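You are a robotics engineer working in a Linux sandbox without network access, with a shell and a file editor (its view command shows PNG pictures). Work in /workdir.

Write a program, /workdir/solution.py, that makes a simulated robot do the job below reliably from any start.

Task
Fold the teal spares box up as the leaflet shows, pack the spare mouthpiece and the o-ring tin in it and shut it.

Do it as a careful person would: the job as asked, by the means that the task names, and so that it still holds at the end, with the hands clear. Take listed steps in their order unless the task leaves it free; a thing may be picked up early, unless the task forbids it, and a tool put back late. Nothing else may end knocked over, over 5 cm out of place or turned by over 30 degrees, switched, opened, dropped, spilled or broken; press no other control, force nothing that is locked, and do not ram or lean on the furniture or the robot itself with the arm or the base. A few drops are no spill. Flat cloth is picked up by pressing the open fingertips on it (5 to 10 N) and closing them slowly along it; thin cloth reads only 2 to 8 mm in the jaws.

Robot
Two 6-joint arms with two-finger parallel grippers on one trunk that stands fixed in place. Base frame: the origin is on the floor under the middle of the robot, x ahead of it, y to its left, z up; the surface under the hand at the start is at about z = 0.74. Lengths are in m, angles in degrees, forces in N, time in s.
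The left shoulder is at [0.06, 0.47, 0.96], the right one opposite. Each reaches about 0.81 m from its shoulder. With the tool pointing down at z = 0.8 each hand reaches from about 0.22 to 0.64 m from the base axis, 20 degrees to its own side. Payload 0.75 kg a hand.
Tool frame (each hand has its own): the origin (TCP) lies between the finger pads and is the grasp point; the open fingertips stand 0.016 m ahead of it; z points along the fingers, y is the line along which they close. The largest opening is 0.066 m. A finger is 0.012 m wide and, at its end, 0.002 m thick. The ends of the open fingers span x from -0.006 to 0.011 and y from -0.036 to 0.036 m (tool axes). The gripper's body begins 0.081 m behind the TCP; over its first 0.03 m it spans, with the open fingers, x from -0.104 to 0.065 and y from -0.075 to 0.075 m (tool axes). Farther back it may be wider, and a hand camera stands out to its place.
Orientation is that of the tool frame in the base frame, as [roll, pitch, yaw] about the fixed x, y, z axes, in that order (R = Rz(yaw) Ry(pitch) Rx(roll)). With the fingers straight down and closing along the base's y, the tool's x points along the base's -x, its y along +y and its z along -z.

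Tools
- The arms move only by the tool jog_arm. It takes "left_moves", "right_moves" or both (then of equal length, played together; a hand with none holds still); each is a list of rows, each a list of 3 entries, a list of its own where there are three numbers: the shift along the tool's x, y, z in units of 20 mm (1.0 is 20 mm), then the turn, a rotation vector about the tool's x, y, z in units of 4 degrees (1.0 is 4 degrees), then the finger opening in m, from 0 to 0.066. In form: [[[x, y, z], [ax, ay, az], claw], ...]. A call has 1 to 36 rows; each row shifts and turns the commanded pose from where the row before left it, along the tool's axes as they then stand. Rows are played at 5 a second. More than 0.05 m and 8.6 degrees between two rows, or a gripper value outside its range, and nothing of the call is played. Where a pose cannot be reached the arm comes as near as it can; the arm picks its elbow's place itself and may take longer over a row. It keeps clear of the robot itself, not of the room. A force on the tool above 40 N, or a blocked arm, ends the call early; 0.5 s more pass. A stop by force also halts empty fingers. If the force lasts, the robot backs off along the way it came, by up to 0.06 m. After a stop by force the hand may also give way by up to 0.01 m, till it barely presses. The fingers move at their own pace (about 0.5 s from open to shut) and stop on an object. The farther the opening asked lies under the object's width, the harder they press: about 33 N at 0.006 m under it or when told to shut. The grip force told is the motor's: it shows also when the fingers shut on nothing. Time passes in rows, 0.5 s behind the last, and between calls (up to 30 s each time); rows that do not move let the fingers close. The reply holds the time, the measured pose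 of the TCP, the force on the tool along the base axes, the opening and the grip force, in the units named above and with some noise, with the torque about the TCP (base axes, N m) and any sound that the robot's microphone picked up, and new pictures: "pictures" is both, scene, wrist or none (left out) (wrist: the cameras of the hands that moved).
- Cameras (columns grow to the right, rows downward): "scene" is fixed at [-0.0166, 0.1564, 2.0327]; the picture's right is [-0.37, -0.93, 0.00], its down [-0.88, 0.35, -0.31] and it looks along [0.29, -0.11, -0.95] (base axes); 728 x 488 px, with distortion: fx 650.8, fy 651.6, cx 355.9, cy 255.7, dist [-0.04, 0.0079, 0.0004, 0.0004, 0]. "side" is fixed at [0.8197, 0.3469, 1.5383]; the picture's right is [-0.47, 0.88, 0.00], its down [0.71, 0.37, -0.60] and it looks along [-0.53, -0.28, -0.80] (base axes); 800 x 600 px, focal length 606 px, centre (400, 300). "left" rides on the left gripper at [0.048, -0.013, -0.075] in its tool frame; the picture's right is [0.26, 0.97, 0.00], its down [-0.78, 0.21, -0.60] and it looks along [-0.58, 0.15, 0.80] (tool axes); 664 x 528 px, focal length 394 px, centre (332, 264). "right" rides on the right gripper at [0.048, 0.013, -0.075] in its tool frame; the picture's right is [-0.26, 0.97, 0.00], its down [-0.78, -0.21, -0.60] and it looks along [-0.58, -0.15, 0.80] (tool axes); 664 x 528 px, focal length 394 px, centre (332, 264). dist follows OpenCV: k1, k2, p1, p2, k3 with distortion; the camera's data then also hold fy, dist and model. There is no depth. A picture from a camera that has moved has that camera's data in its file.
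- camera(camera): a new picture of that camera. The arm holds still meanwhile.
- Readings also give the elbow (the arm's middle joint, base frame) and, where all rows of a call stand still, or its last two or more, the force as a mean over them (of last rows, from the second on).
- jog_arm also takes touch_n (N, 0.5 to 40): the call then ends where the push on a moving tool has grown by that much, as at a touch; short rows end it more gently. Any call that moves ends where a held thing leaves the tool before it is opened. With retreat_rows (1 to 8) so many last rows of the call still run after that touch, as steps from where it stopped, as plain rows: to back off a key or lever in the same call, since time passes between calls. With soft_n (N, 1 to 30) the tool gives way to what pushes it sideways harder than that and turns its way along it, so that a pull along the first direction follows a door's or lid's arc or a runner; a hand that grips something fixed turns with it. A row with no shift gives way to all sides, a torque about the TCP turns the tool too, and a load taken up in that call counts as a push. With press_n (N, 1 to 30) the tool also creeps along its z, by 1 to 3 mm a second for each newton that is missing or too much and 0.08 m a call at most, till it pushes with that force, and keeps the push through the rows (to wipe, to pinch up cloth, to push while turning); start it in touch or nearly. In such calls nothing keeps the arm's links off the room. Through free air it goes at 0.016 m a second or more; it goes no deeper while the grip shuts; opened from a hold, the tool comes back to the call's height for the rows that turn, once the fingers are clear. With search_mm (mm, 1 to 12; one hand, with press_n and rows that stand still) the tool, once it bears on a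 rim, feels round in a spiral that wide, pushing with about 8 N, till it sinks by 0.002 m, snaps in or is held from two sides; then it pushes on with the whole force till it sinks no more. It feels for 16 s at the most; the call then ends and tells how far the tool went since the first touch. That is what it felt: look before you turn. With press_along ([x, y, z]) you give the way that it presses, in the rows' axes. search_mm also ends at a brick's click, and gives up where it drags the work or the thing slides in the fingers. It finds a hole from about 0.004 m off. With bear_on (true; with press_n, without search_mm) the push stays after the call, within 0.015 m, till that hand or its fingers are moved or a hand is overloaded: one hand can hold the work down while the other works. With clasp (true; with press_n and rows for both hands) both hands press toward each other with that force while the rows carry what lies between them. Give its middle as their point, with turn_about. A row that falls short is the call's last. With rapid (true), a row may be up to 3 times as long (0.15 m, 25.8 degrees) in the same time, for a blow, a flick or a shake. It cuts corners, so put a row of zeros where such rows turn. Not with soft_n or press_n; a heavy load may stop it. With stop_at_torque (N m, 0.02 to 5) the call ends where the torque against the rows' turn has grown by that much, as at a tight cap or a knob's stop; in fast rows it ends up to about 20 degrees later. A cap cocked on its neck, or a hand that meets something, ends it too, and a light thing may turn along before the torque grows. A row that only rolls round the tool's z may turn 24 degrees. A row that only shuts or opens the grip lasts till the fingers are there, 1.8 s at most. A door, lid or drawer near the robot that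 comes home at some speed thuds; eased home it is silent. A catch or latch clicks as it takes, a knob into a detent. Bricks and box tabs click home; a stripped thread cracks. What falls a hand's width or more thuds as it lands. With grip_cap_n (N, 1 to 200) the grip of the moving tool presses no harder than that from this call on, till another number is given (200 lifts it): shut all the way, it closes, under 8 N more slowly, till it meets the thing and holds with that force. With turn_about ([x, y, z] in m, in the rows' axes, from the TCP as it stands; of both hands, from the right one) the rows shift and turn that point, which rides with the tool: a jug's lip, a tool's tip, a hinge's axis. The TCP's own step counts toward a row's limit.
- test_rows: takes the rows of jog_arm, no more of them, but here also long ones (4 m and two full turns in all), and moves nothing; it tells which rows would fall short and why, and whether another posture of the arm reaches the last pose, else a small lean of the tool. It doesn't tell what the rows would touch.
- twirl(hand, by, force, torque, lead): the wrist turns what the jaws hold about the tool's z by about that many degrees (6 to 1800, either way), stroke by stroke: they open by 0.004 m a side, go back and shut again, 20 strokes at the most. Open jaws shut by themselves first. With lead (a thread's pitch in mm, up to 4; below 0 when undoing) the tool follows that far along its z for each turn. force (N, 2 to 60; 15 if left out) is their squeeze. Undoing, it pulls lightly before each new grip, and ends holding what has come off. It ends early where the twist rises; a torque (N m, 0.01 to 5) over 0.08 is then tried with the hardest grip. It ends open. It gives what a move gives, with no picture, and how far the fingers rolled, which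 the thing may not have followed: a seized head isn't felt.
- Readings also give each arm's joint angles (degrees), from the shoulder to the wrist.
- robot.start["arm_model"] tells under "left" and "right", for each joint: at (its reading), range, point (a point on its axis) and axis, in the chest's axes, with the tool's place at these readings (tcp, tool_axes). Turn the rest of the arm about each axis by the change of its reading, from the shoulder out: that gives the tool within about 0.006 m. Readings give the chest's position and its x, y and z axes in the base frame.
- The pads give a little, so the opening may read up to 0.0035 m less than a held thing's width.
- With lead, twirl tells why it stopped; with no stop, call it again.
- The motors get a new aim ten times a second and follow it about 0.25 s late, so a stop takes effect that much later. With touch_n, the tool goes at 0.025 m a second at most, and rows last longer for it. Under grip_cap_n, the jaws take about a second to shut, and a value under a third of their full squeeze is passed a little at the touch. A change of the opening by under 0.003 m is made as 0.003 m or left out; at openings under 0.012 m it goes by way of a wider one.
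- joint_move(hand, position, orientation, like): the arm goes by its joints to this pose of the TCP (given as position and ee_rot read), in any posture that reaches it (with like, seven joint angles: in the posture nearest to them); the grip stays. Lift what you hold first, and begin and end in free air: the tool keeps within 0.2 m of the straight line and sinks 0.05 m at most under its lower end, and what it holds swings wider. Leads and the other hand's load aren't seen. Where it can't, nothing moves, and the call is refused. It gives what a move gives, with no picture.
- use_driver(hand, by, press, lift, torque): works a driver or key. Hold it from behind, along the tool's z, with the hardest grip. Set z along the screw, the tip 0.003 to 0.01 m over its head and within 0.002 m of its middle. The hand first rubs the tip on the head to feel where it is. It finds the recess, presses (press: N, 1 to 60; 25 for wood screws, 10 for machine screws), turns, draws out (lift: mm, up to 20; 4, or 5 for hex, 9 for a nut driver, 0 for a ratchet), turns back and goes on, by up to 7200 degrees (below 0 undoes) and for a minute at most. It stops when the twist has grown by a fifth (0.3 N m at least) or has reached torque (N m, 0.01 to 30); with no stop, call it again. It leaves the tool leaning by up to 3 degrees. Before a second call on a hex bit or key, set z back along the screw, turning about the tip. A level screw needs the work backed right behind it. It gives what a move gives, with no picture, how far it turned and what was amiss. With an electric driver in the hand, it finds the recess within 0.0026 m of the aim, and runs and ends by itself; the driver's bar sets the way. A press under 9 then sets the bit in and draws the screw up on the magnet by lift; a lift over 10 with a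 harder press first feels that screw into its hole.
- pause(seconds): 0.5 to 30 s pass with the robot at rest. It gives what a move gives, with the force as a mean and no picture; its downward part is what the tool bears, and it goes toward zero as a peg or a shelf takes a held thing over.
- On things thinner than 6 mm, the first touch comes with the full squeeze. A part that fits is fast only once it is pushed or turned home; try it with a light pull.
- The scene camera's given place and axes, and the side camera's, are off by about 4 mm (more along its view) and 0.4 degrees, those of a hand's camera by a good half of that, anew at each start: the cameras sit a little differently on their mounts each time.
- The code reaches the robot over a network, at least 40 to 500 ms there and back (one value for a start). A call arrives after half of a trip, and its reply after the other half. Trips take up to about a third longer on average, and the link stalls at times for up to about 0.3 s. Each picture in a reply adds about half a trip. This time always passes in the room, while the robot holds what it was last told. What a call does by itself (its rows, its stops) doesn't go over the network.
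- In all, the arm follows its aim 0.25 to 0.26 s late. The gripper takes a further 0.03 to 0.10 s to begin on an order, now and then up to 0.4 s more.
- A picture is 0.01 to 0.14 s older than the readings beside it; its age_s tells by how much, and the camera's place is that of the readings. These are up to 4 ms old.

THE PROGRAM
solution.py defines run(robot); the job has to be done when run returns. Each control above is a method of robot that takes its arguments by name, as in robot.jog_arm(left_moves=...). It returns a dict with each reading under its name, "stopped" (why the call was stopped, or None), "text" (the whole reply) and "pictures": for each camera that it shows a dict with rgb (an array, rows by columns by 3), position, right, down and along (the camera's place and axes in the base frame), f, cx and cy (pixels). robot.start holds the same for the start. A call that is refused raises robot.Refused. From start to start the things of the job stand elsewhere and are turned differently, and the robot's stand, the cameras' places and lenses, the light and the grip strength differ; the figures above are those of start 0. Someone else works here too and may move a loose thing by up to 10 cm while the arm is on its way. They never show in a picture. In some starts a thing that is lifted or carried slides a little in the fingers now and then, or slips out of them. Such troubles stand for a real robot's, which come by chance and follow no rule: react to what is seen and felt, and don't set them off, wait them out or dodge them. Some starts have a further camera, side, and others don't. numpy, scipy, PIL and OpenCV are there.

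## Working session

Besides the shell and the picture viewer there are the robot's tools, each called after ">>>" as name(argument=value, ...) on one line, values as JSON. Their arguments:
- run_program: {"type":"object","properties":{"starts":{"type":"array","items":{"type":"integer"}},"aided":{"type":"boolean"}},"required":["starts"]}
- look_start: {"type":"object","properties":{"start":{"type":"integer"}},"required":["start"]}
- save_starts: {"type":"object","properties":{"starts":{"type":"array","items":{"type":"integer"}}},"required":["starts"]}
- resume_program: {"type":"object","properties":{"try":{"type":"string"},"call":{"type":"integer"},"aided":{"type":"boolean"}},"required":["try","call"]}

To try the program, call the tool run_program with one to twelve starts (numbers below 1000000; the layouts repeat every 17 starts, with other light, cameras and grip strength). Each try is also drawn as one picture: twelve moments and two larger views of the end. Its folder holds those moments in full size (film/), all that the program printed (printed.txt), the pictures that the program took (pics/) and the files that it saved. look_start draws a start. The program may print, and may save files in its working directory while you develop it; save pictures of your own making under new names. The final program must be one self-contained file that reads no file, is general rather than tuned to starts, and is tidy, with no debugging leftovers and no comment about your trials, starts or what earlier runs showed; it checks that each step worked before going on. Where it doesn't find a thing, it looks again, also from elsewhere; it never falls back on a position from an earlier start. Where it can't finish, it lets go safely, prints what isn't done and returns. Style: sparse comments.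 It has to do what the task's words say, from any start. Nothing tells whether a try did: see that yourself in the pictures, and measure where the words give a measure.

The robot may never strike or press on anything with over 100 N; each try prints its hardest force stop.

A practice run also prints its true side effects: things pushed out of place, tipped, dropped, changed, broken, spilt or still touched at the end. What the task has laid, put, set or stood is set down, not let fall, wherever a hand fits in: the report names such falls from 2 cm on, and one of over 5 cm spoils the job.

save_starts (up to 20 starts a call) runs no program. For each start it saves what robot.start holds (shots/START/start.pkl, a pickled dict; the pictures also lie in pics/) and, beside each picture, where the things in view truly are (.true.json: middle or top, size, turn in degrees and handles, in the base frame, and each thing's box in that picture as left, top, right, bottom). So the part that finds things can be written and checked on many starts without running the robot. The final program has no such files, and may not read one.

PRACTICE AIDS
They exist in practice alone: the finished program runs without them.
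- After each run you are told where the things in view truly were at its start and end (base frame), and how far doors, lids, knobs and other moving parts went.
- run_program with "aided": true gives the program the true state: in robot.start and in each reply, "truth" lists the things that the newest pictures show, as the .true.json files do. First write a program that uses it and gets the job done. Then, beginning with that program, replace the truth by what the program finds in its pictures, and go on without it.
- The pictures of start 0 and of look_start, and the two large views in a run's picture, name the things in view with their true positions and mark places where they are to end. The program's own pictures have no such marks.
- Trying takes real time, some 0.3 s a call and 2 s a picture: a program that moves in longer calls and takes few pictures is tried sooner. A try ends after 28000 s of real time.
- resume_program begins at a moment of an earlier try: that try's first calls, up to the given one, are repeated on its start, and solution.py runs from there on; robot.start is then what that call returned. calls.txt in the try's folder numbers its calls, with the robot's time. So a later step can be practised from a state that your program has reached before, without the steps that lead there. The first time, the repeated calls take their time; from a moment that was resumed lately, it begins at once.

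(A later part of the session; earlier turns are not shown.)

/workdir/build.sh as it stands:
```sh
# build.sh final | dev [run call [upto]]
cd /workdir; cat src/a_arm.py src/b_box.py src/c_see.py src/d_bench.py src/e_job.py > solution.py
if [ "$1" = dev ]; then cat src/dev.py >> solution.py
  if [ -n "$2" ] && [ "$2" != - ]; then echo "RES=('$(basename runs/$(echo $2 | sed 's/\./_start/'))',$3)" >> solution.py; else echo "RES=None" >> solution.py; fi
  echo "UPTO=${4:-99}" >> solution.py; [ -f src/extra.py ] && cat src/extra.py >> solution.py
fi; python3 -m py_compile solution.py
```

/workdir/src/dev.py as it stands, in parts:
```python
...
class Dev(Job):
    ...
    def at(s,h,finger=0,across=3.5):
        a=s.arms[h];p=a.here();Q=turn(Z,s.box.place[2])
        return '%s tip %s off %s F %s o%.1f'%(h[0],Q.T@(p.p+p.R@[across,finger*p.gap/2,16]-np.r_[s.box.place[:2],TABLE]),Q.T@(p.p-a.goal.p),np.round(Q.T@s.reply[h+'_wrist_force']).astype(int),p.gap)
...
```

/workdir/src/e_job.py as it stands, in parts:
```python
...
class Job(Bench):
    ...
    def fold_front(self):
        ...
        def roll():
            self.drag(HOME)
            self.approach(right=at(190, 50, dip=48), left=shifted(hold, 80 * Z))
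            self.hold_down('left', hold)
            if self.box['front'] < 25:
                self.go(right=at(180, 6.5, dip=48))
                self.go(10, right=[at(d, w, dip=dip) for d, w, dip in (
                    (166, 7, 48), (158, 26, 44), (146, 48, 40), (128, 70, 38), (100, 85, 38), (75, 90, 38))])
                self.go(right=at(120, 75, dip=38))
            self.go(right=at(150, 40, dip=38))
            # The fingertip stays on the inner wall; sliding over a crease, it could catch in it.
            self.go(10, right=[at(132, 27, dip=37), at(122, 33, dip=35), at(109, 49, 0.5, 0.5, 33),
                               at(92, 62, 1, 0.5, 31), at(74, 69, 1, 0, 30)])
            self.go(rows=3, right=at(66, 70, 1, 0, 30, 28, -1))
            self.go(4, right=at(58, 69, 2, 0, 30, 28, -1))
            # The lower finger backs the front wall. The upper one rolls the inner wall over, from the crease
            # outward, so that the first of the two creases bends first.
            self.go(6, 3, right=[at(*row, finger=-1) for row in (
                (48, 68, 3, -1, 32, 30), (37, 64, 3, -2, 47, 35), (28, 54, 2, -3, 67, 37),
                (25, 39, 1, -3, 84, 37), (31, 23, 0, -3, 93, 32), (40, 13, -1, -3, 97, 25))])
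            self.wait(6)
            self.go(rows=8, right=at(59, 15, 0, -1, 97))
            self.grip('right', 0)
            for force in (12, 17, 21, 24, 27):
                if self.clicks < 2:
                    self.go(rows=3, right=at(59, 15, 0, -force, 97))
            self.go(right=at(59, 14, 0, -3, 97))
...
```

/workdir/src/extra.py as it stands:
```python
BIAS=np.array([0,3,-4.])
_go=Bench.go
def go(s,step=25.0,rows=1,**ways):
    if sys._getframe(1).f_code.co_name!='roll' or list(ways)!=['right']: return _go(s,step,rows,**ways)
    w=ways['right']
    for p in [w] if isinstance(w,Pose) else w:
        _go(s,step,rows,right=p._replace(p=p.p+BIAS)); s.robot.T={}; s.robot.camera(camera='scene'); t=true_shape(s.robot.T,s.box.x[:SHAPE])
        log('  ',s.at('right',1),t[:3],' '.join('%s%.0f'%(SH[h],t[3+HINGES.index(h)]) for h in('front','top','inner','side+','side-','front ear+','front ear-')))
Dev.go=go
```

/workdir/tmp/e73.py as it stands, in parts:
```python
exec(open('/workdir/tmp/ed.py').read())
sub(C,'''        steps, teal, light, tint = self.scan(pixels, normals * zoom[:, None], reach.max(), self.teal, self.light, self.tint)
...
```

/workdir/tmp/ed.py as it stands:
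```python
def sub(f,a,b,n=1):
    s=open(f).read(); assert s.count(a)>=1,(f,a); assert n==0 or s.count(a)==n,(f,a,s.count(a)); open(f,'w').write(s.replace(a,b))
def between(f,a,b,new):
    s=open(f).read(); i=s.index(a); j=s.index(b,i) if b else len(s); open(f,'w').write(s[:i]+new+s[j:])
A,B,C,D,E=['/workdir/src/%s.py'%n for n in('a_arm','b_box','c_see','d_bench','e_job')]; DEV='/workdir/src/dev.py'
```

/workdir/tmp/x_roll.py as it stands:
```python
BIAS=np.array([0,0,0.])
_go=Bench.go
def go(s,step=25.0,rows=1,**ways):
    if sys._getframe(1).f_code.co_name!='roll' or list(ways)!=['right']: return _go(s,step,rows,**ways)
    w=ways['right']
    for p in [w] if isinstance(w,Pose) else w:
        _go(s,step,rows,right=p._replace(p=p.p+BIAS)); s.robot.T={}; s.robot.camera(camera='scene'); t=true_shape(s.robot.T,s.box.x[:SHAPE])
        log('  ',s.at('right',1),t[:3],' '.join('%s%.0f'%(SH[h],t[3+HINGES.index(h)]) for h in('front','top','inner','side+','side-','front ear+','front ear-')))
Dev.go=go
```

>>> resume_program(try="073_start54", call=310, aided=true)

```text
start 54: the program ran to its end; ended at 827 s after 83 calls; force stops 0; side effects: none; picture: runs/077_start54/film.png
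truly, at the start (base frame, m): teal spares box middle [0.377, -0.002, 0.741], turned 25.0 degrees; spare mouthpiece middle [0.377, 0.295, 0.749], turned -4.0 degrees; teal spares box inside top [0.377, -0.001, 0.742], turned 25.0 degrees; o-ring tin middle [0.372, -0.233, 0.748], turned -104.0 degrees; teal spares box right lid wing middle [0.393, 0.196, 0.741], turned to 0.0 degrees (shut 90.0, open 0.0); teal spares box lid middle [0.306, 0.152, 0.741], turned to -0.0 degrees (shut 90.0, open 0.0); teal spares box right back ear middle [0.439, 0.122, 0.741], turned to 0.0 degrees (shut 90.0, open 0.0); teal spares box lid flap middle [0.272, 0.223, 0.741], turned to -0.0 degrees (shut 90.0, open 0.0); teal spares box back wall middle [0.341, 0.077, 0.741], turned to -0.0 degrees (shut 90.0, open 0.0); teal spares box left front ear middle [0.317, -0.126, 0.741], turned to -0.0 degrees (shut 90.0, open 0.0); teal spares box left lid wing middle [0.216, 0.113, 0.741], turned to 0.0 degrees (shut 90.0, open 0.0); teal spares box right side middle [0.475, 0.044, 0.741], turned to -0.0 degrees (shut 90.0, open 0.0); teal spares box left side middle [0.28, -0.048, 0.741], turned to -0.0 degrees (shut 90.0, open 0.0); teal spares box front wall middle [0.414, -0.081, 0.741], turned to -0.0 degrees (shut 90.0, open 0.0); teal spares box wall top middle [0.427, -0.107, 0.741], turned to -0.0 degrees (shut 90.0, open 0.0); teal spares box inner wall middle [0.439, -0.133, 0.741], turned to -0.0 degrees (shut 90.0, open 0.0)
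truly, at the end (base frame, m): teal spares box middle [0.351, -0.018, 0.741], turned 4.0 degrees; spare mouthpiece middle [0.389, 0.325, 0.749], turned 2.0 degrees; teal spares box inside top [0.35, -0.017, 0.742], turned 4.0 degrees; o-ring tin middle [0.324, -0.281, 0.748], turned -103.0 degrees; teal spares box wall top middle [0.354, -0.075, 0.795], turned to 88.9 degrees (shut 90.0, open 0.0); teal spares box front wall middle [0.355, -0.078, 0.768], turned to 89.5 degrees (shut 90.0, open 0.0); teal spares box lid middle [0.339, 0.151, 0.741], turned to 0.0 degrees (shut 90.0, open 0.0); teal spares box inner wall middle [0.354, -0.073, 0.768], turned to 90.3 degrees (shut 90.0, open 0.0); teal spares box right back ear middle [0.399, 0.043, 0.768], turned to 88.4 degrees (shut 90.0, open 0.0); teal spares box left back ear middle [0.295, 0.036, 0.768], turned to 88.2 degrees (shut 90.0, open 0.0); teal spares box left front ear middle [0.303, -0.079, 0.768], turned to 89.6 degrees (shut 90.0, open 0.0); teal spares box back wall middle [0.345, 0.069, 0.741], turned to -0.0 degrees (shut 90.0, open 0.0); teal spares box right front ear middle [0.406, -0.072, 0.768], turned to 89.6 degrees (shut 90.0, open 0.0); teal spares box right lid wing middle [0.436, 0.161, 0.741], turned to 0.3 degrees (shut 90.0, open 0.0); teal spares box left lid wing middle [0.241, 0.148, 0.741], turned to 0.3 degrees (shut 90.0, open 0.0); teal spares box lid flap middle [0.333, 0.23, 0.741], turned to 0.1 degrees (shut 90.0, open 0.0)
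truly, parts that move: teal spares box right lid wing turns from 90 (shut) to 0 (open) degrees: 0 at the start, 0 to 0.4 on the way, 0.3 at the end; teal spares box lid turns from 90 (shut) to 0 (open) degrees: -0 at the start, -0.3 to -0 on the way, 0 at the end; teal spares box right back ear turns from 90 (shut) to 0 (open) degrees: 0 at the start, 0 to 88.5 on the way, 88.4 at the end; teal spares box lid flap turns from 90 (shut) to 0 (open) degrees: -0 at the start, -0 to 0.1 on the way, 0.1 at the end; teal spares box back wall turns from 90 (shut) to 0 (open) degrees: -0 at the start, -0 to 0.8 on the way, -0 at the end; teal spares box left front ear turns from 90 (shut) to 0 (open) degrees: -0 at the start, -0 to 106.8 on the way, 89.6 at the end; teal spares box left lid wing turns from 90 (shut) to 0 (open) degrees: 0 at the start, 0 to 0.3 on the way, 0.3 at the end; teal spares box right side turns from 90 (shut) to 0 (open) degrees: -0 at the start, -0 to 90.1 on the way, 90.1 at the end
The box is folded, packed and shut.
retries: ['slide the blank into reach x2', 'set the mouthpiece aside x2', 'latch the front wall x2'] calls 393 pics 37 real 204s cpu 8s 12:48:27
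```

```bash
cd /workdir; cut -c1-200 $(ls -d runs/* | tail -1)/log.txt | sed 's/\[3[45][0-9.]* *-[0-9. ]*\] //' | sed -n '4,6p;17,40p'
```

```text
   r tip [   1.3 -178.6    1. ] off [ 1.3 -1.6 -1.5] F [-7 -7 13] o0.0 FW0 WT3 IW19 S+88 S-90 F+87 F-87
   r tip [   3.4 -176.6    0.9] off [  3.3 -13.7  -2.1] F [-11 -17  18] o0.0 FW0 WT3 IW19 S+88 S-90 F+87 F-87
   r tip [  -0.3 -157.3   17.8] off [-0.3 -2.2 -4.1] F [ 2  0 -3] o0.0 FW3 WT6 IW25 S+88 S-90 F+87 F-87
   r tip [  0.6 -71.4  63.9] off [ 0.5 -0.3 -1. ] F [-2 -2  0] o0.0 FW79 WT4 IW20 S+88 S-89 F+89 F-89
   r tip [  1.5 -63.4  66.1] off [ 1.4 -0.5  0.1] F [-2 -2  3] o28.3 FW85 WT4 IW20 S+88 S-89 F+89 F-89
   r tip [  0.  -56.7  64. ] off [-0.  -1.7 -1.1] F [-3 -7  5] o28.3 FW90 WT11 IW25 S+88 S-89 F+90 F-90
   r tip [  1.  -47.3  61.9] off [ 0.9 -1.9 -1.5] F [-2 -5  3] o28.5 FW91 WT41 IW34 S+87 S-89 F+104 F-106
   r tip [  0.4 -34.8  58.7] off [ 0.4 -0.9 -1.3] F [ 0 -4  0] o35.2 FW91 WT50 IW40 S+87 S-89 F+97 F-100
   r tip [  1.1 -28.2  47.3] off [ 1.1 -2.5 -2.4] F [-3 -6  7] o35.5 FW91 WT58 IW54 S+87 S-89 F+96 F-98
   r tip [  1.6 -25.9  31.5] off [ 1.5 -3.1 -3.3] F [-2 -6  5] o35.5 FW90 WT74 IW57 S+88 S-89 F+93 F-93
   r tip [  0.  -32.6  13.5] off [ 0.1 -3.6 -5.5] F [-2 -4  2] o30.2 FW89 WT95 IW55 S+90 S-90 F+90 F-90
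   r tip [ -0.7 -39.5   5.5] off [-0.6 -2.  -3.5] F [-3 -3  5] o24.0 FW90 WT100 IW62 S+90 S-90 F+90 F-90
   r tip [ -0.3 -56.    7.4] off [-0.2 -3.1 -3.2] F [1 2 1] o6.7 FW90 WT72 IW108 S+90 S-90 F+90 F-90
   r tip [ -0.1 -56.    6.9] off [-0.  -3.1 -3.7] F [-1 -3 19] o6.5 FW90 WT74 IW107 S+90 S-90 F+90 F-90
   r tip [ -0.2 -56.3   6. ] off [-0.  -3.4 -4.6] F [ 2  1 24] o6.5 FW90 WT85 IW95 S+90 S-90 F+90 F-90
   #371 TEXT heard: click, click
   #371 FORCE move [ 0.6  0.4 22.8] [ 5.3  3.9 29.2]
   r tip [ -0.2 -56.    4.1] off [-0.1 -3.3 -6.5] F [ 6  4 29] o6.7 FW90 WT88 IW93 S+90 S-90 F+90 F-90
   r tip [ -0.5 -56.1   4.6] off [-0.3 -3.2 -5. ] F [-1 -1 -2] o6.3 FW90 WT88 IW93 S+90 S-90 F+90 F-90
#381 > lrs e(-1.6 2.0 -0.3) FW90(-2) WT87(+9)~5 IW92(-4)~6 S+91 F+90(-5) F-90(-2) W-0 n8 569/64
#385 press_home s e(-1.6 2.2 -0.3) WT87(+9)~5 IW92(-4)~6 F+90(-5) F-90(-2) n1 127/1
#393 > lrs e(-1.7 2.2 -0.3) WT89(+11)~7 IW90~8 n4 575/41
MARK latch the front wall 393
MARK STEP 4 393
retries: ['slide the blank into reach x2', 'set the mouthpiece aside x2', 'latch the front wall x2'] calls 393 pics 37 real 204s cpu 8s 12:48:27
```

```bash
cd /workdir && sed 's/BIAS=np.array(\[0,0,0.\])/BIAS=np.array([0,-3,5.])/' tmp/x_roll.py > src/extra.py; sh build.sh dev 073.54 310 4
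```

```text
(no output)
```

>>> resume_program(try="073_start54", call=310, aided=true)

```text
start 54: the program ran to its end; ended at 1526 s after 593 calls; force stops 0; side effects: none; picture: runs/078_start54/film.png
truly, at the start (base frame, m): teal spares box middle [0.377, -0.002, 0.741], turned 25.0 degrees; spare mouthpiece middle [0.377, 0.295, 0.749], turned -4.0 degrees; teal spares box inside top [0.377, -0.001, 0.742], turned 25.0 degrees; o-ring tin middle [0.372, -0.233, 0.748], turned -104.0 degrees; teal spares box right lid wing middle [0.393, 0.196, 0.741], turned to 0.0 degrees (shut 90.0, open 0.0); teal spares box lid middle [0.306, 0.152, 0.741], turned to -0.0 degrees (shut 90.0, open 0.0); teal spares box right back ear middle [0.439, 0.122, 0.741], turned to 0.0 degrees (shut 90.0, open 0.0); teal spares box lid flap middle [0.272, 0.223, 0.741], turned to -0.0 degrees (shut 90.0, open 0.0); teal spares box back wall middle [0.341, 0.077, 0.741], turned to -0.0 degrees (shut 90.0, open 0.0); teal spares box left front ear middle [0.317, -0.126, 0.741], turned to -0.0 degrees (shut 90.0, open 0.0); teal spares box left lid wing middle [0.216, 0.113, 0.741], turned to 0.0 degrees (shut 90.0, open 0.0); teal spares box right side middle [0.475, 0.044, 0.741], turned to -0.0 degrees (shut 90.0, open 0.0); teal spares box left side middle [0.28, -0.048, 0.741], turned to -0.0 degrees (shut 90.0, open 0.0); teal spares box front wall middle [0.414, -0.081, 0.741], turned to -0.0 degrees (shut 90.0, open 0.0); teal spares box wall top middle [0.427, -0.107, 0.741], turned to -0.0 degrees (shut 90.0, open 0.0); teal spares box inner wall middle [0.439, -0.133, 0.741], turned to -0.0 degrees (shut 90.0, open 0.0)
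truly, at the end (base frame, m): teal spares box middle [0.344, -0.01, 0.741], turned 4.0 degrees; spare mouthpiece middle [0.389, 0.325, 0.749], turned 2.0 degrees; teal spares box inside top [0.344, -0.009, 0.742], turned 4.0 degrees; o-ring tin middle [0.324, -0.281, 0.748], turned -103.0 degrees; teal spares box inner wall middle [0.355, -0.153, 0.751], turned to 19.0 degrees (shut 90.0, open 0.0); teal spares box lid middle [0.331, 0.159, 0.741], turned to -0.0 degrees (shut 90.0, open 0.0); teal spares box right back ear middle [0.393, 0.052, 0.769], turned to 87.9 degrees (shut 90.0, open 0.0); teal spares box wall top middle [0.353, -0.126, 0.741], turned to 2.7 degrees (shut 90.0, open 0.0); teal spares box right front ear middle [0.401, -0.065, 0.769], turned to 86.5 degrees (shut 90.0, open 0.0); teal spares box left front ear middle [0.297, -0.073, 0.768], turned to 85.5 degrees (shut 90.0, open 0.0); teal spares box left back ear middle [0.287, 0.044, 0.768], turned to 87.7 degrees (shut 90.0, open 0.0); teal spares box back wall middle [0.337, 0.077, 0.741], turned to 0.0 degrees (shut 90.0, open 0.0); teal spares box front wall middle [0.35, -0.096, 0.741], turned to -0.0 degrees (shut 90.0, open 0.0); teal spares box lid flap middle [0.325, 0.238, 0.741], turned to 0.0 degrees (shut 90.0, open 0.0); teal spares box right lid wing middle [0.428, 0.17, 0.741], turned to 0.2 degrees (shut 90.0, open 0.0); teal spares box left lid wing middle [0.234, 0.155, 0.741], turned to 0.2 degrees (shut 90.0, open 0.0)
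truly, parts that move: teal spares box right lid wing turns from 90 (shut) to 0 (open) degrees: 0 at the start, 0 to 0.4 on the way, 0.2 at the end; teal spares box lid turns from 90 (shut) to 0 (open) degrees: -0 at the start, -0.2 to -0 on the way, -0 at the end; teal spares box right back ear turns from 90 (shut) to 0 (open) degrees: 0 at the start, 0 to 88.5 on the way, 87.9 at the end; teal spares box lid flap turns from 90 (shut) to 0 (open) degrees: -0 at the start, -0 to 0.1 on the way, 0 at the end; teal spares box back wall turns from 90 (shut) to 0 (open) degrees: -0 at the start, -0 to 0.3 on the way, 0 at the end; teal spares box left front ear turns from 90 (shut) to 0 (open) degrees: -0 at the start, -0 to 87.2 on the way, 85.5 at the end; teal spares box left lid wing turns from 90 (shut) to 0 (open) degrees: 0 at the start, 0 to 0.3 on the way, 0.2 at the end; teal spares box right side turns from 90 (shut) to 0 (open) degrees: -0 at the start, -0 to 88.1 on the way, 87.4 at the end
Stopped: could not latch the front wall. Not done: latch the front wall.
retries: ['slide the blank into reach x2', 'set the mouthpiece aside x2', 'latch the front wall x8'] calls 903 pics 266 real 1178s cpu 27s 12:52:50
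```

```bash
cd /workdir; cut -c1-200 $(ls -d runs/* | tail -1)/log.txt | sed 's/\[3[45][0-9.]* *-[0-9. ]*\] //' | sed -n '4,6p;17,40p'
```

```text
   r tip [   1.7 -184.5    8.2] off [ 1.8 -1.5 -3.3] F [-2  0  2] o0.0 FW0 WT3 IW19 S+88 S-90 F+87 F-87
   r tip [   0.2 -170.2    9.2] off [ 0.2 -1.2 -2.9] F [-3 -2  2] o0.0 FW0 WT3 IW19 S+88 S-90 F+87 F-87
   r tip [  -0.3 -162.5   28.3] off [-0.3 -1.4 -2.6] F [ 2  1 -2] o0.0 FW4 WT5 IW22 S+88 S-90 F+87 F-87
   r tip [ -0.6 -75.7  73.5] off [-0.6  1.3 -0.5] F [-2 -1  1] o0.0 FW0 WT2 IW19 S+88 S-90 F+87 F-87
   r tip [ -0.7 -67.9  75.1] off [-0.7  1.   0. ] F [-2 -1  2] o28.3 FW0 WT2 IW19 S+88 S-90 F+87 F-87
   r tip [ -2.9 -59.3  72.6] off [-2.9  1.6 -1.6] F [-2 -1  2] o28.3 FW0 WT2 IW19 S+88 S-90 F+87 F-87
   r tip [ -6.1 -48.5  68.5] off [-5.9  3.  -3.8] F [-1 -2  0] o28.3 FW0 WT2 IW19 S+88 S-90 F+87 F-87
   r tip [ -6.9 -35.7  65.5] off [-6.5  4.3 -3.6] F [ 0  0 -2] o35.2 FW0 WT2 IW19 S+88 S-90 F+87 F-87
   r tip [ -6.4 -29.9  52.6] off [-6.2  2.  -6.1] F [-4 -3  2] o35.2 FW0 WT2 IW19 S+88 S-90 F+87 F-87
   r tip [ -5.2 -28.   37. ] off [-5.1  1.  -6.9] F [-3 -4  1] o35.2 FW0 WT2 IW19 S+88 S-90 F+87 F-87
   r tip [ -3.5 -36.9  19.9] off [-3.4 -2.8 -8. ] F [-3 -5  1] o32.3 FW0 WT2 IW19 S+88 S-90 F+87 F-87
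   r tip [ -0.7 -49.1   9.3] off [-0.6 -6.  -8.5] F [-4 -5  0] o25.3 FW0 WT2 IW19 S+88 S-90 F+87 F-87
   r tip [ -4.4 -63.8  12.2] off [-4.2 -1.6 -7.9] F [ 3  5 -2] o0.0 FW0 WT2 IW19 S+88 S-90 F+87 F-87
   r tip [ -8.6 -69.    2. ] off [ -8.2  -6.5 -18.2] F [1 1 9] o0.0 FW-0 WT2 IW19 S+88 S-90 F+87 F-87
   r tip [ -8.6 -69.    1.9] off [ -8.2  -6.5 -18.3] F [ 2  2 16] o0.0 FW-0 WT2 IW19 S+88 S-90 F+87 F-87
   r tip [ -8.7 -69.    1.8] off [ -8.2  -6.6 -18.4] F [ 1  1 20] o0.0 FW-0 WT2 IW19 S+88 S-90 F+87 F-87
   r tip [ -8.6 -69.    1.8] off [ -8.1  -6.6 -18.4] F [ 5  5 25] o0.0 FW-0 WT2 IW19 S+88 S-90 F+87 F-87
   #375 FORCE move [ 1.3 -0.3 22.6] [ 2.7  4.3 27.5]
   r tip [ -8.6 -69.1   1.8] off [ -8.2  -6.7 -18.4] F [ 3  4 28] o0.0 FW-0 WT2 IW19 S+88 S-90 F+87 F-87
   r tip [ -4.1 -66.4   9. ] off [ -3.9  -4.  -10. ] F [ 0  0 -1] o0.0 FW-0 WT2 IW19 S+88 S-90 F+87 F-87
#385 > lrs e(-1.5 2.6 -0.1) FW-0(+5) WT2(+2)~5 IW19(-14)~6 W-0(+1) n4 547/49
#389 roll s e(-1.8 2.8 -0.2) FW-0(+5) WT2(+2)~5 IW19(-12)~6 n1 204/0
   r tip [  -0.6 -183.8   10.2] off [-0.6 -0.7 -1.2] F [-1 -1  2] o0.0 FW0 WT2 IW19 S+88 S-90 F+87 F-87
   r tip [  -0.1 -171.8    8.9] off [-0.1 -2.8 -3.1] F [-2  0  1] o0.0 FW0 WT2 IW19 S+88 S-90 F+87 F-87
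   r tip [  -2.4 -162.9   29.2] off [-2.4 -1.8 -1.7] F [ 2  1 -3] o0.0 FW4 WT5 IW23 S+88 S-90 F+87 F-87
   r tip [  -2.3 -152.5   48.3] off [-2.3 -3.4 -4.6] F [ 3  0 -3] o0.0 FW11 WT8 IW29 S+88 S-90 F+87 F-87
   r tip [  -1.  -133.9   73. ] off [-1.1 -2.9 -1.9] F [ 0  0 -2] o0.0 FW-0 WT2 IW19 S+88 S-90 F+87 F-87
```

```bash
cd /workdir && cat > tmp/e1.py <<'EOF'
exec(open('/workdir/tmp/ed.py').read())
sub(E,"(166, 7, 48), (158, 26, 44), (146, 48, 40), (128, 70, 38), (100, 85, 38), (75, 90, 38))","(166, 7, 48), (153, 22, 43), (140, 41, 39), (122, 61, 38), (97, 76, 38), (74, 82, 38))")
sub(E,"self.go(right=at(120, 75, dip=38))","self.go(right=at(118, 66, dip=38))")
EOF
python3 tmp/e1.py; cat >> tmp/x_roll.py <<'EOF'
_until=Dev.until
def until(s,what,done,act,outcomes=(),tries=3): return _until(s,what,done,act,outcomes,2 if 'latch' in what else tries)
Dev.until=until
EOF
sed 's/BIAS=np.array(\[0,0,0.\])/BIAS=np.array([0,-3,5.])/' tmp/x_roll.py > src/extra.py; sh build.sh dev 073.54 310 4
```

```text
(no output)
```

>>> resume_program(try="073_start54", call=310, aided=true)

```text
start 54: the program ran to its end; ended at 820 s after 79 calls; force stops 0; side effects: none; picture: runs/079_start54/film.png
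truly, at the start (base frame, m): teal spares box middle [0.377, -0.002, 0.741], turned 25.0 degrees; spare mouthpiece middle [0.377, 0.295, 0.749], turned -4.0 degrees; teal spares box inside top [0.377, -0.001, 0.742], turned 25.0 degrees; o-ring tin middle [0.372, -0.233, 0.748], turned -104.0 degrees; teal spares box right lid wing middle [0.393, 0.196, 0.741], turned to 0.0 degrees (shut 90.0, open 0.0); teal spares box lid middle [0.306, 0.152, 0.741], turned to -0.0 degrees (shut 90.0, open 0.0); teal spares box right back ear middle [0.439, 0.122, 0.741], turned to 0.0 degrees (shut 90.0, open 0.0); teal spares box lid flap middle [0.272, 0.223, 0.741], turned to -0.0 degrees (shut 90.0, open 0.0); teal spares box back wall middle [0.341, 0.077, 0.741], turned to -0.0 degrees (shut 90.0, open 0.0); teal spares box left front ear middle [0.317, -0.126, 0.741], turned to -0.0 degrees (shut 90.0, open 0.0); teal spares box left lid wing middle [0.216, 0.113, 0.741], turned to 0.0 degrees (shut 90.0, open 0.0); teal spares box right side middle [0.475, 0.044, 0.741], turned to -0.0 degrees (shut 90.0, open 0.0); teal spares box left side middle [0.28, -0.048, 0.741], turned to -0.0 degrees (shut 90.0, open 0.0); teal spares box front wall middle [0.414, -0.081, 0.741], turned to -0.0 degrees (shut 90.0, open 0.0); teal spares box wall top middle [0.427, -0.107, 0.741], turned to -0.0 degrees (shut 90.0, open 0.0); teal spares box inner wall middle [0.439, -0.133, 0.741], turned to -0.0 degrees (shut 90.0, open 0.0)
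truly, at the end (base frame, m): teal spares box middle [0.349, -0.017, 0.741], turned 4.0 degrees; spare mouthpiece middle [0.389, 0.325, 0.749], turned 2.0 degrees; teal spares box inside top [0.349, -0.016, 0.742], turned 4.0 degrees; o-ring tin middle [0.324, -0.281, 0.748], turned -103.0 degrees; teal spares box wall top middle [0.353, -0.075, 0.795], turned to 90.0 degrees (shut 90.0, open 0.0); teal spares box front wall middle [0.353, -0.077, 0.768], turned to 89.5 degrees (shut 90.0, open 0.0); teal spares box lid middle [0.338, 0.152, 0.741], turned to 0.0 degrees (shut 90.0, open 0.0); teal spares box inner wall middle [0.352, -0.072, 0.768], turned to 89.2 degrees (shut 90.0, open 0.0); teal spares box right back ear middle [0.398, 0.044, 0.768], turned to 88.4 degrees (shut 90.0, open 0.0); teal spares box left back ear middle [0.293, 0.037, 0.768], turned to 88.2 degrees (shut 90.0, open 0.0); teal spares box left front ear middle [0.301, -0.078, 0.768], turned to 89.6 degrees (shut 90.0, open 0.0); teal spares box right front ear middle [0.405, -0.072, 0.768], turned to 89.6 degrees (shut 90.0, open 0.0); teal spares box back wall middle [0.344, 0.069, 0.741], turned to 0.0 degrees (shut 90.0, open 0.0); teal spares box right lid wing middle [0.436, 0.161, 0.741], turned to 0.3 degrees (shut 90.0, open 0.0); teal spares box left lid wing middle [0.241, 0.149, 0.741], turned to 0.3 degrees (shut 90.0, open 0.0); teal spares box lid flap middle [0.334, 0.231, 0.741], turned to 0.1 degrees (shut 90.0, open 0.0)
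truly, parts that move: teal spares box right lid wing turns from 90 (shut) to 0 (open) degrees: 0 at the start, 0 to 0.4 on the way, 0.3 at the end; teal spares box lid turns from 90 (shut) to 0 (open) degrees: -0 at the start, -0.4 to -0 on the way, 0 at the end; teal spares box right back ear turns from 90 (shut) to 0 (open) degrees: 0 at the start, 0 to 88.5 on the way, 88.4 at the end; teal spares box lid flap turns from 90 (shut) to 0 (open) degrees: -0 at the start, -0 to 0.1 on the way, 0.1 at the end; teal spares box back wall turns from 90 (shut) to 0 (open) degrees: -0 at the start, -0.2 to 1.1 on the way, 0 at the end; teal spares box left front ear turns from 90 (shut) to 0 (open) degrees: -0 at the start, -0 to 90.1 on the way, 89.6 at the end; teal spares box left lid wing turns from 90 (shut) to 0 (open) degrees: 0 at the start, 0 to 0.3 on the way, 0.3 at the end; teal spares box right side turns from 90 (shut) to 0 (open) degrees: -0 at the start, -0 to 90 on the way, 89.5 at the end
The box is folded, packed and shut.
retries: ['slide the blank into reach x2', 'set the mouthpiece aside x2', 'latch the front wall x2'] calls 389 pics 35 real 168s cpu 7s 13:13:50
```

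```bash
cd /workdir; cut -c1-200 $(ls -d runs/* | tail -1)/log.txt | sed 's/\[3[45][0-9.]* *-[0-9. ]*\] //; s/S+88 S-90 F+87 F-87//' | sed -n '4,40p'
```

```text
   r tip [   1.6 -184.6    7.7] off [ 1.7 -1.5 -3.8] F [-2  0  2] o0.0 FW0 WT3 IW19 
   r tip [  -0.  -169.8    8.8] off [-0.1 -0.8 -3.2] F [-2 -1  1] o0.0 FW0 WT3 IW19 
   r tip [   2.  -158.5   23.7] off [ 1.9 -2.4 -3.1] F [ 2 -1 -3] o0.0 FW0 WT7 IW29 
   r tip [   2.6 -147.1   42.2] off [ 2.6 -4.  -3.6] F [ 0 -2 -2] o0.0 FW7 WT11 IW35 
   r tip [   2.2 -130.2   61.3] off [ 2.2 -5.1 -4.6] F [ 0 -1 -3] o0.0 FW18 WT14 IW41 
   r tip [   0.6 -103.4   76.4] off [ 0.6 -3.4 -4.6] F [-1 -2 -2] o0.0 FW41 WT13 IW39 
   r tip [  2.3 -79.7  84.5] off [ 2.3 -2.7 -2.5] F [-3 -3  2] o0.0 FW60 WT12 IW36 S+88 S-89 F+87 F-88
   r tip [   0.4 -122.6   67. ] off [ 0.4 -1.5 -3.9] F [0 0 2] o0.0 FW37 WT5 IW23 S+88 S-89 F+87 F-88
   r tip [  -0.  -153.1   40.9] off [-0.  -0.1 -4.1] F [0 1 2] o0.0 FW28 WT4 IW21 S+88 S-89 F+87 F-88
   r tip [   0.4 -136.9   29.7] off [ 0.4 -1.8 -2.2] F [-2 -1  3] o0.0 FW28 WT4 IW21 S+88 S-89 F+87 F-88
   r tip [   0.5 -126.7   34.2] off [ 0.5 -1.6 -3.7] F [-2 -1  2] o0.0 FW28 WT4 IW21 S+88 S-89 F+87 F-88
   r tip [   1.  -112.3   52.6] off [ 1.  -0.2 -1.3] F [ 1  0 -3] o0.0 FW40 WT4 IW21 S+88 S-89 F+87 F-88
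   r tip [  0.8 -96.2  65.2] off [ 0.8 -1.2 -1.7] F [ 0 -1 -3] o0.0 FW56 WT5 IW21 S+88 S-89 F+87 F-88
   r tip [ -0.1 -76.7  73.7] off [-0.1  0.3 -0.3] F [-2 -2  2] o0.0 FW71 WT6 IW23 S+88 S-89 F+88 F-89
   r tip [ -0.5 -69.   75.4] off [-0.5 -0.1  0.4] F [-2 -2  2] o28.3 FW76 WT6 IW25 S+88 S-89 F+88 F-89
   r tip [ -1.4 -59.8  72.2] off [-1.5  1.1 -2. ] F [-2 -3  3] o28.3 FW85 WT6 IW25 S+88 S-89 F+89 F-89
   r tip [ -1.6 -49.2  69.9] off [-1.5  1.4 -3.6] F [ 1 -3  1] o31.5 FW90 WT12 IW33 S+88 S-89 F+90 F-90
   r tip [ -0.9 -40.5  67.3] off [-0.8 -0.1 -1.4] F [ 0 -5  0] o34.0 FW90 WT24 IW44 S+88 S-89 F+90 F-90
   r tip [ -1.  -29.8  56.3] off [-1.1  1.1 -2.9] F [-1 -3  3] o37.2 FW90 WT51 IW46 S+88 S-89 F+91 F-90
   r tip [ -2.6 -26.5  39.6] off [-2.6  1.4 -4.4] F [-3 -2  3] o37.2 FW90 WT77 IW44 S+89 S-89 F+92 F-90
   r tip [ -2.6 -34.6  22.7] off [-2.5 -0.3 -5.3] F [-2 -3  2] o31.5 FW89 WT99 IW48 S+90 S-90 F+90 F-90
   r tip [ -1.9 -43.   12.8] off [-1.9 -0.  -5.2] F [-2 -1  2] o25.0 FW89 WT99 IW65 S+90 S-90 F+90 F-90
   r tip [ -2.4 -56.1  15.7] off [-2.3  2.5 -3.8] F [4 6 1] o7.0 FW90 WT74 IW106 S+90 S-90 F+90 F-90
   #367 TEXT heard: click, click
   r tip [ -4.4 -56.3   9.9] off [-4.2  2.  -9.7] F [2 5 9] o7.5 FW90 WT89 IW92 S+90 S-90 F+90 F-90
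   r tip [ -4.9 -56.3  10.6] off [-4.7  2.3 -8.1] F [-2  1 -4] o7.0 FW90 WT89 IW92 S+90 S-90 F+90 F-90
#377 > lrs e(-1.6 2.0 -0.3) FW90(-2) WT88(+10)~7 IW91~8 S+90 F+90(-2) F-90(-2) n4 550/78
#381 press_home s e(-1.6 2.2 -0.3) WT88(+10)~7 IW91~8 F+90(-2) F-90(-2) n1 127/2
#389 > lrs e(-1.6 1.7 -0.3) WT90(+5)~5 IW89(-2)~6 F+90(-2) F-90(-2) n4 554/39
MARK latch the front wall 389
MARK STEP 4 389
retries: ['slide the blank into reach x2', 'set the mouthpiece aside x2', 'latch the front wall x2'] calls 389 pics 35 real 168s cpu 7s 13:13:50
```

```bash
cd /workdir && cat > tmp/e1.py <<'EOF'
exec(open('/workdir/tmp/ed.py').read())
sub(E,"at(74, 69, 1, 0, 30)])","at(74, 70, 1, 0, 30)])")
sub(E,"at(66, 70, 1, 0, 30, 28, -1)","at(66, 71, 1, 0, 30, 28, -1)")
sub(E,"at(58, 69, 2, 0, 30, 28, -1)","at(58, 70, 2, 0, 30, 28, -1)")
sub(E,"(48, 68, 3, -1, 32, 30), (37, 64, 3, -2, 47, 35)","(48, 69, 3, -1, 32, 30), (37, 65, 3, -2, 47, 35)")
EOF
python3 tmp/e1.py; rm -f src/extra.py; python3 dev/dry2.py 0 3 2>&1 | tail -4; sh build.sh dev; cp -r src old/src_080
```

```text
   shut.go 501  {'lbox': 2}
   shut.go 504  {'lbox': 2}
   shut.watch 506  {'lfbox': 1}
layout 3 calls 460 rows 2584 pics 123
```

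>>> run_program(starts=[60,61,62,63,64,65,66,67,68,69,70,71], aided=true)

```text
start 60: the program ran to its end; ended at 923 s after 456 calls; force stops 0; side effects: none; picture: runs/080_start60/film.png
truly, at the start (base frame, m): teal spares box middle [0.304, 0.042, 0.741], turned 7.0 degrees; spare mouthpiece middle [0.32, 0.355, 0.749], turned 0.0 degrees; teal spares box inside top [0.304, 0.043, 0.742], turned 7.0 degrees; o-ring tin middle [0.341, -0.187, 0.748], turned -64.0 degrees; teal spares box right lid wing middle [0.38, 0.225, 0.741], turned to 0.0 degrees (shut 90.0, open 0.0); teal spares box lid flap middle [0.274, 0.289, 0.741], turned to -0.0 degrees (shut 90.0, open 0.0); teal spares box front wall middle [0.315, -0.044, 0.741], turned to -0.0 degrees (shut 90.0, open 0.0); teal spares box wall top middle [0.318, -0.073, 0.741], turned to -0.0 degrees (shut 90.0, open 0.0); teal spares box lid middle [0.284, 0.21, 0.741], turned to -0.0 degrees (shut 90.0, open 0.0); teal spares box inner wall middle [0.322, -0.102, 0.741], turned to -0.0 degrees (shut 90.0, open 0.0); teal spares box left front ear middle [0.208, -0.057, 0.741], turned to -0.0 degrees (shut 90.0, open 0.0); teal spares box right back ear middle [0.401, 0.14, 0.741], turned to 0.0 degrees (shut 90.0, open 0.0); teal spares box left side middle [0.197, 0.029, 0.741], turned to -0.0 degrees (shut 90.0, open 0.0); spares box leaflet middle [0.622, 0.146, 0.873], turned -81.0 degrees; teal spares box right front ear middle [0.421, -0.031, 0.741], turned to -0.0 degrees (shut 90.0, open 0.0); teal spares box back wall middle [0.294, 0.128, 0.741], turned to -0.0 degrees (shut 90.0, open 0.0)
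truly, at the end (base frame, m): teal spares box middle [0.353, -0.008, 0.741], turned -1.0 degrees; spare mouthpiece middle [0.321, -0.004, 0.751], turned 88.0 degrees; teal spares box inside top [0.353, -0.007, 0.742], turned -1.0 degrees; o-ring tin middle [0.389, -0.006, 0.75], turned -65.0 degrees; teal spares box wall top middle [0.352, -0.066, 0.795], turned to 90.3 degrees (shut 90.0, open 0.0); teal spares box front wall middle [0.352, -0.068, 0.768], turned to 89.5 degrees (shut 90.0, open 0.0); teal spares box inner wall middle [0.352, -0.063, 0.768], turned to 89.0 degrees (shut 90.0, open 0.0); teal spares box lid flap middle [0.352, -0.059, 0.77], turned to 86.4 degrees (shut 90.0, open 0.0); teal spares box right front ear middle [0.403, -0.066, 0.768], turned to 89.6 degrees (shut 90.0, open 0.0); teal spares box left front ear middle [0.3, -0.064, 0.768], turned to 89.6 degrees (shut 90.0, open 0.0); teal spares box lid middle [0.353, -0.002, 0.794], turned to 93.5 degrees (shut 90.0, open 0.0); teal spares box right lid wing middle [0.43, -0.006, 0.774], turned to 89.3 degrees (shut 90.0, open 0.0); teal spares box right side middle [0.434, -0.009, 0.768], turned to 89.6 degrees (shut 90.0, open 0.0); teal spares box left lid wing middle [0.275, -0.004, 0.774], turned to 89.3 degrees (shut 90.0, open 0.0); teal spares box left side middle [0.272, -0.006, 0.768], turned to 89.9 degrees (shut 90.0, open 0.0); teal spares box back wall middle [0.354, 0.053, 0.768], turned to 87.8 degrees (shut 90.0, open 0.0)
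truly, parts that move: teal spares box right lid wing turns from 90 (shut) to 0 (open) degrees: 0 at the start, 0 to 152 on the way, 89.3 at the end; teal spares box lid flap turns from 90 (shut) to 0 (open) degrees: -0 at the start, -12.9 to 111.7 on the way, 86.4 at the end; teal spares box front wall turns from 90 (shut) to 0 (open) degrees: -0 at the start, -3.7 to 90.4 on the way, 89.5 at the end; teal spares box wall top turns from 90 (shut) to 0 (open) degrees: -0 at the start, -0.7 to 101.8 on the way, 90.3 at the end; teal spares box lid turns from 90 (shut) to 0 (open) degrees: -0 at the start, -0.4 to 93.5 on the way, 93.5 at the end; teal spares box inner wall turns from 90 (shut) to 0 (open) degrees: -0 at the start, -0 to 107.3 on the way, 89 at the end; teal spares box left front ear turns from 90 (shut) to 0 (open) degrees: -0 at the start, -30.9 to 149.6 on the way, 89.6 at the end; teal spares box right back ear turns from 90 (shut) to 0 (open) degrees: 0 at the start, -23.6 to 149.6 on the way, 89.5 at the end
The box is folded, packed and shut.
retries: ['latch the front wall x2'] calls 456 pics 119 real 1570s cpu 65s 13:20:29

start 61: the program ran to its end; ended at 1086 s after 497 calls; force stops 0; side effects: none; picture: runs/080_start61/film.png
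truly, at the start (base frame, m): teal spares box middle [0.425, -0.092, 0.741], turned -12.0 degrees; spare mouthpiece middle [0.459, 0.229, 0.749], turned -25.0 degrees; teal spares box inside top [0.425, -0.091, 0.742], turned -12.0 degrees; o-ring tin middle [0.49, -0.318, 0.748], turned -66.0 degrees; teal spares box inner wall middle [0.394, -0.234, 0.741], turned to -0.0 degrees (shut 90.0, open 0.0); teal spares box wall top middle [0.4, -0.205, 0.741], turned to -0.0 degrees (shut 90.0, open 0.0); teal spares box front wall middle [0.406, -0.177, 0.741], turned to -0.0 degrees (shut 90.0, open 0.0); teal spares box left front ear middle [0.301, -0.154, 0.741], turned to -0.0 degrees (shut 90.0, open 0.0); teal spares box left lid wing middle [0.367, 0.098, 0.741], turned to 0.0 degrees (shut 90.0, open 0.0); teal spares box left side middle [0.319, -0.069, 0.741], turned to -0.0 degrees (shut 90.0, open 0.0); teal spares box right front ear middle [0.512, -0.2, 0.741], turned to -0.0 degrees (shut 90.0, open 0.0); teal spares box left back ear middle [0.338, 0.015, 0.741], turned to 0.0 degrees (shut 90.0, open 0.0); teal spares box lid middle [0.461, 0.074, 0.741], turned to -0.0 degrees (shut 90.0, open 0.0); teal spares box back wall middle [0.443, -0.007, 0.741], turned to -0.0 degrees (shut 90.0, open 0.0); teal spares box lid flap middle [0.478, 0.151, 0.741], turned to -0.0 degrees (shut 90.0, open 0.0); teal spares box right side middle [0.531, -0.115, 0.741], turned to -0.0 degrees (shut 90.0, open 0.0)
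truly, at the end (base frame, m): teal spares box middle [0.352, -0.005, 0.741], turned -2.0 degrees; spare mouthpiece middle [0.324, -0.002, 0.751], turned 88.0 degrees; teal spares box inside top [0.352, -0.004, 0.742], turned -2.0 degrees; o-ring tin middle [0.382, -0.006, 0.75], turned -69.0 degrees; teal spares box wall top middle [0.35, -0.063, 0.795], turned to 91.0 degrees (shut 90.0, open 0.0); teal spares box front wall middle [0.35, -0.065, 0.768], turned to 89.5 degrees (shut 90.0, open 0.0); teal spares box inner wall middle [0.35, -0.06, 0.768], turned to 88.3 degrees (shut 90.0, open 0.0); teal spares box lid flap middle [0.35, -0.056, 0.77], turned to 86.7 degrees (shut 90.0, open 0.0); teal spares box right front ear middle [0.402, -0.064, 0.768], turned to 89.6 degrees (shut 90.0, open 0.0); teal spares box left front ear middle [0.299, -0.061, 0.768], turned to 89.6 degrees (shut 90.0, open 0.0); teal spares box lid middle [0.352, 0.0, 0.794], turned to 93.2 degrees (shut 90.0, open 0.0); teal spares box right lid wing middle [0.429, -0.005, 0.774], turned to 90.9 degrees (shut 90.0, open 0.0); teal spares box right side middle [0.433, -0.007, 0.768], turned to 89.9 degrees (shut 90.0, open 0.0); teal spares box left lid wing middle [0.275, 0.0, 0.774], turned to 90.1 degrees (shut 90.0, open 0.0); teal spares box left side middle [0.271, -0.003, 0.768], turned to 89.9 degrees (shut 90.0, open 0.0); teal spares box back wall middle [0.354, 0.055, 0.768], turned to 87.8 degrees (shut 90.0, open 0.0)
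truly, parts that move: teal spares box inner wall turns from 90 (shut) to 0 (open) degrees: -0 at the start, -0.4 to 106 on the way, 88.3 at the end; teal spares box wall top turns from 90 (shut) to 0 (open) degrees: -0 at the start, -0.9 to 101.2 on the way, 91 at the end; teal spares box front wall turns from 90 (shut) to 0 (open) degrees: -0 at the start, -0.7 to 90.4 on the way, 89.5 at the end; teal spares box left front ear turns from 90 (shut) to 0 (open) degrees: -0 at the start, -29.9 to 150.1 on the way, 89.6 at the end; teal spares box left lid wing turns from 90 (shut) to 0 (open) degrees: 0 at the start, 0 to 151.8 on the way, 90.1 at the end; teal spares box left side turns from 90 (shut) to 0 (open) degrees: -0 at the start, -0 to 150.7 on the way, 89.9 at the end; teal spares box right front ear turns from 90 (shut) to 0 (open) degrees: -0 at the start, -21.3 to 147 on the way, 89.6 at the end; teal spares box left back ear turns from 90 (shut) to 0 (open) degrees: 0 at the start, -29.8 to 149.8 on the way, 89.5 at the end
The box is folded, packed and shut.
retries: ['slide the blank into reach x4', 'latch the front wall x2'] calls 497 pics 130 real 1722s cpu 78s 13:20:27

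start 62: the program ran to its end; ended at 961 s after 505 calls; force stops 0; side effects: none; picture: runs/080_start62/film.png
truly, at the start (base frame, m): teal spares box middle [0.389, -0.123, 0.741], turned -1.0 degrees; spare mouthpiece middle [0.337, 0.202, 0.749], turned -10.0 degrees; teal spares box inside top [0.389, -0.122, 0.742], turned -1.0 degrees; o-ring tin middle [0.366, -0.351, 0.748], turned -72.0 degrees; teal spares box lid middle [0.391, 0.047, 0.741], turned to -0.0 degrees (shut 90.0, open 0.0); teal spares box left lid wing middle [0.293, 0.051, 0.741], turned to 0.0 degrees (shut 90.0, open 0.0); teal spares box lid flap middle [0.392, 0.126, 0.741], turned to -0.0 degrees (shut 90.0, open 0.0); teal spares box back wall middle [0.39, -0.036, 0.741], turned to -0.0 degrees (shut 90.0, open 0.0); teal spares box left back ear middle [0.282, -0.036, 0.741], turned to 0.0 degrees (shut 90.0, open 0.0); teal spares box right lid wing middle [0.488, 0.049, 0.741], turned to 0.0 degrees (shut 90.0, open 0.0); teal spares box inner wall middle [0.387, -0.268, 0.741], turned to -0.0 degrees (shut 90.0, open 0.0); teal spares box wall top middle [0.388, -0.239, 0.741], turned to -0.0 degrees (shut 90.0, open 0.0); teal spares box right back ear middle [0.498, -0.038, 0.741], turned to 0.0 degrees (shut 90.0, open 0.0); teal spares box front wall middle [0.388, -0.21, 0.741], turned to -0.0 degrees (shut 90.0, open 0.0); teal spares box left side middle [0.281, -0.122, 0.741], turned to -0.0 degrees (shut 90.0, open 0.0); teal spares box right front ear middle [0.496, -0.211, 0.741], turned to -0.0 degrees (shut 90.0, open 0.0)
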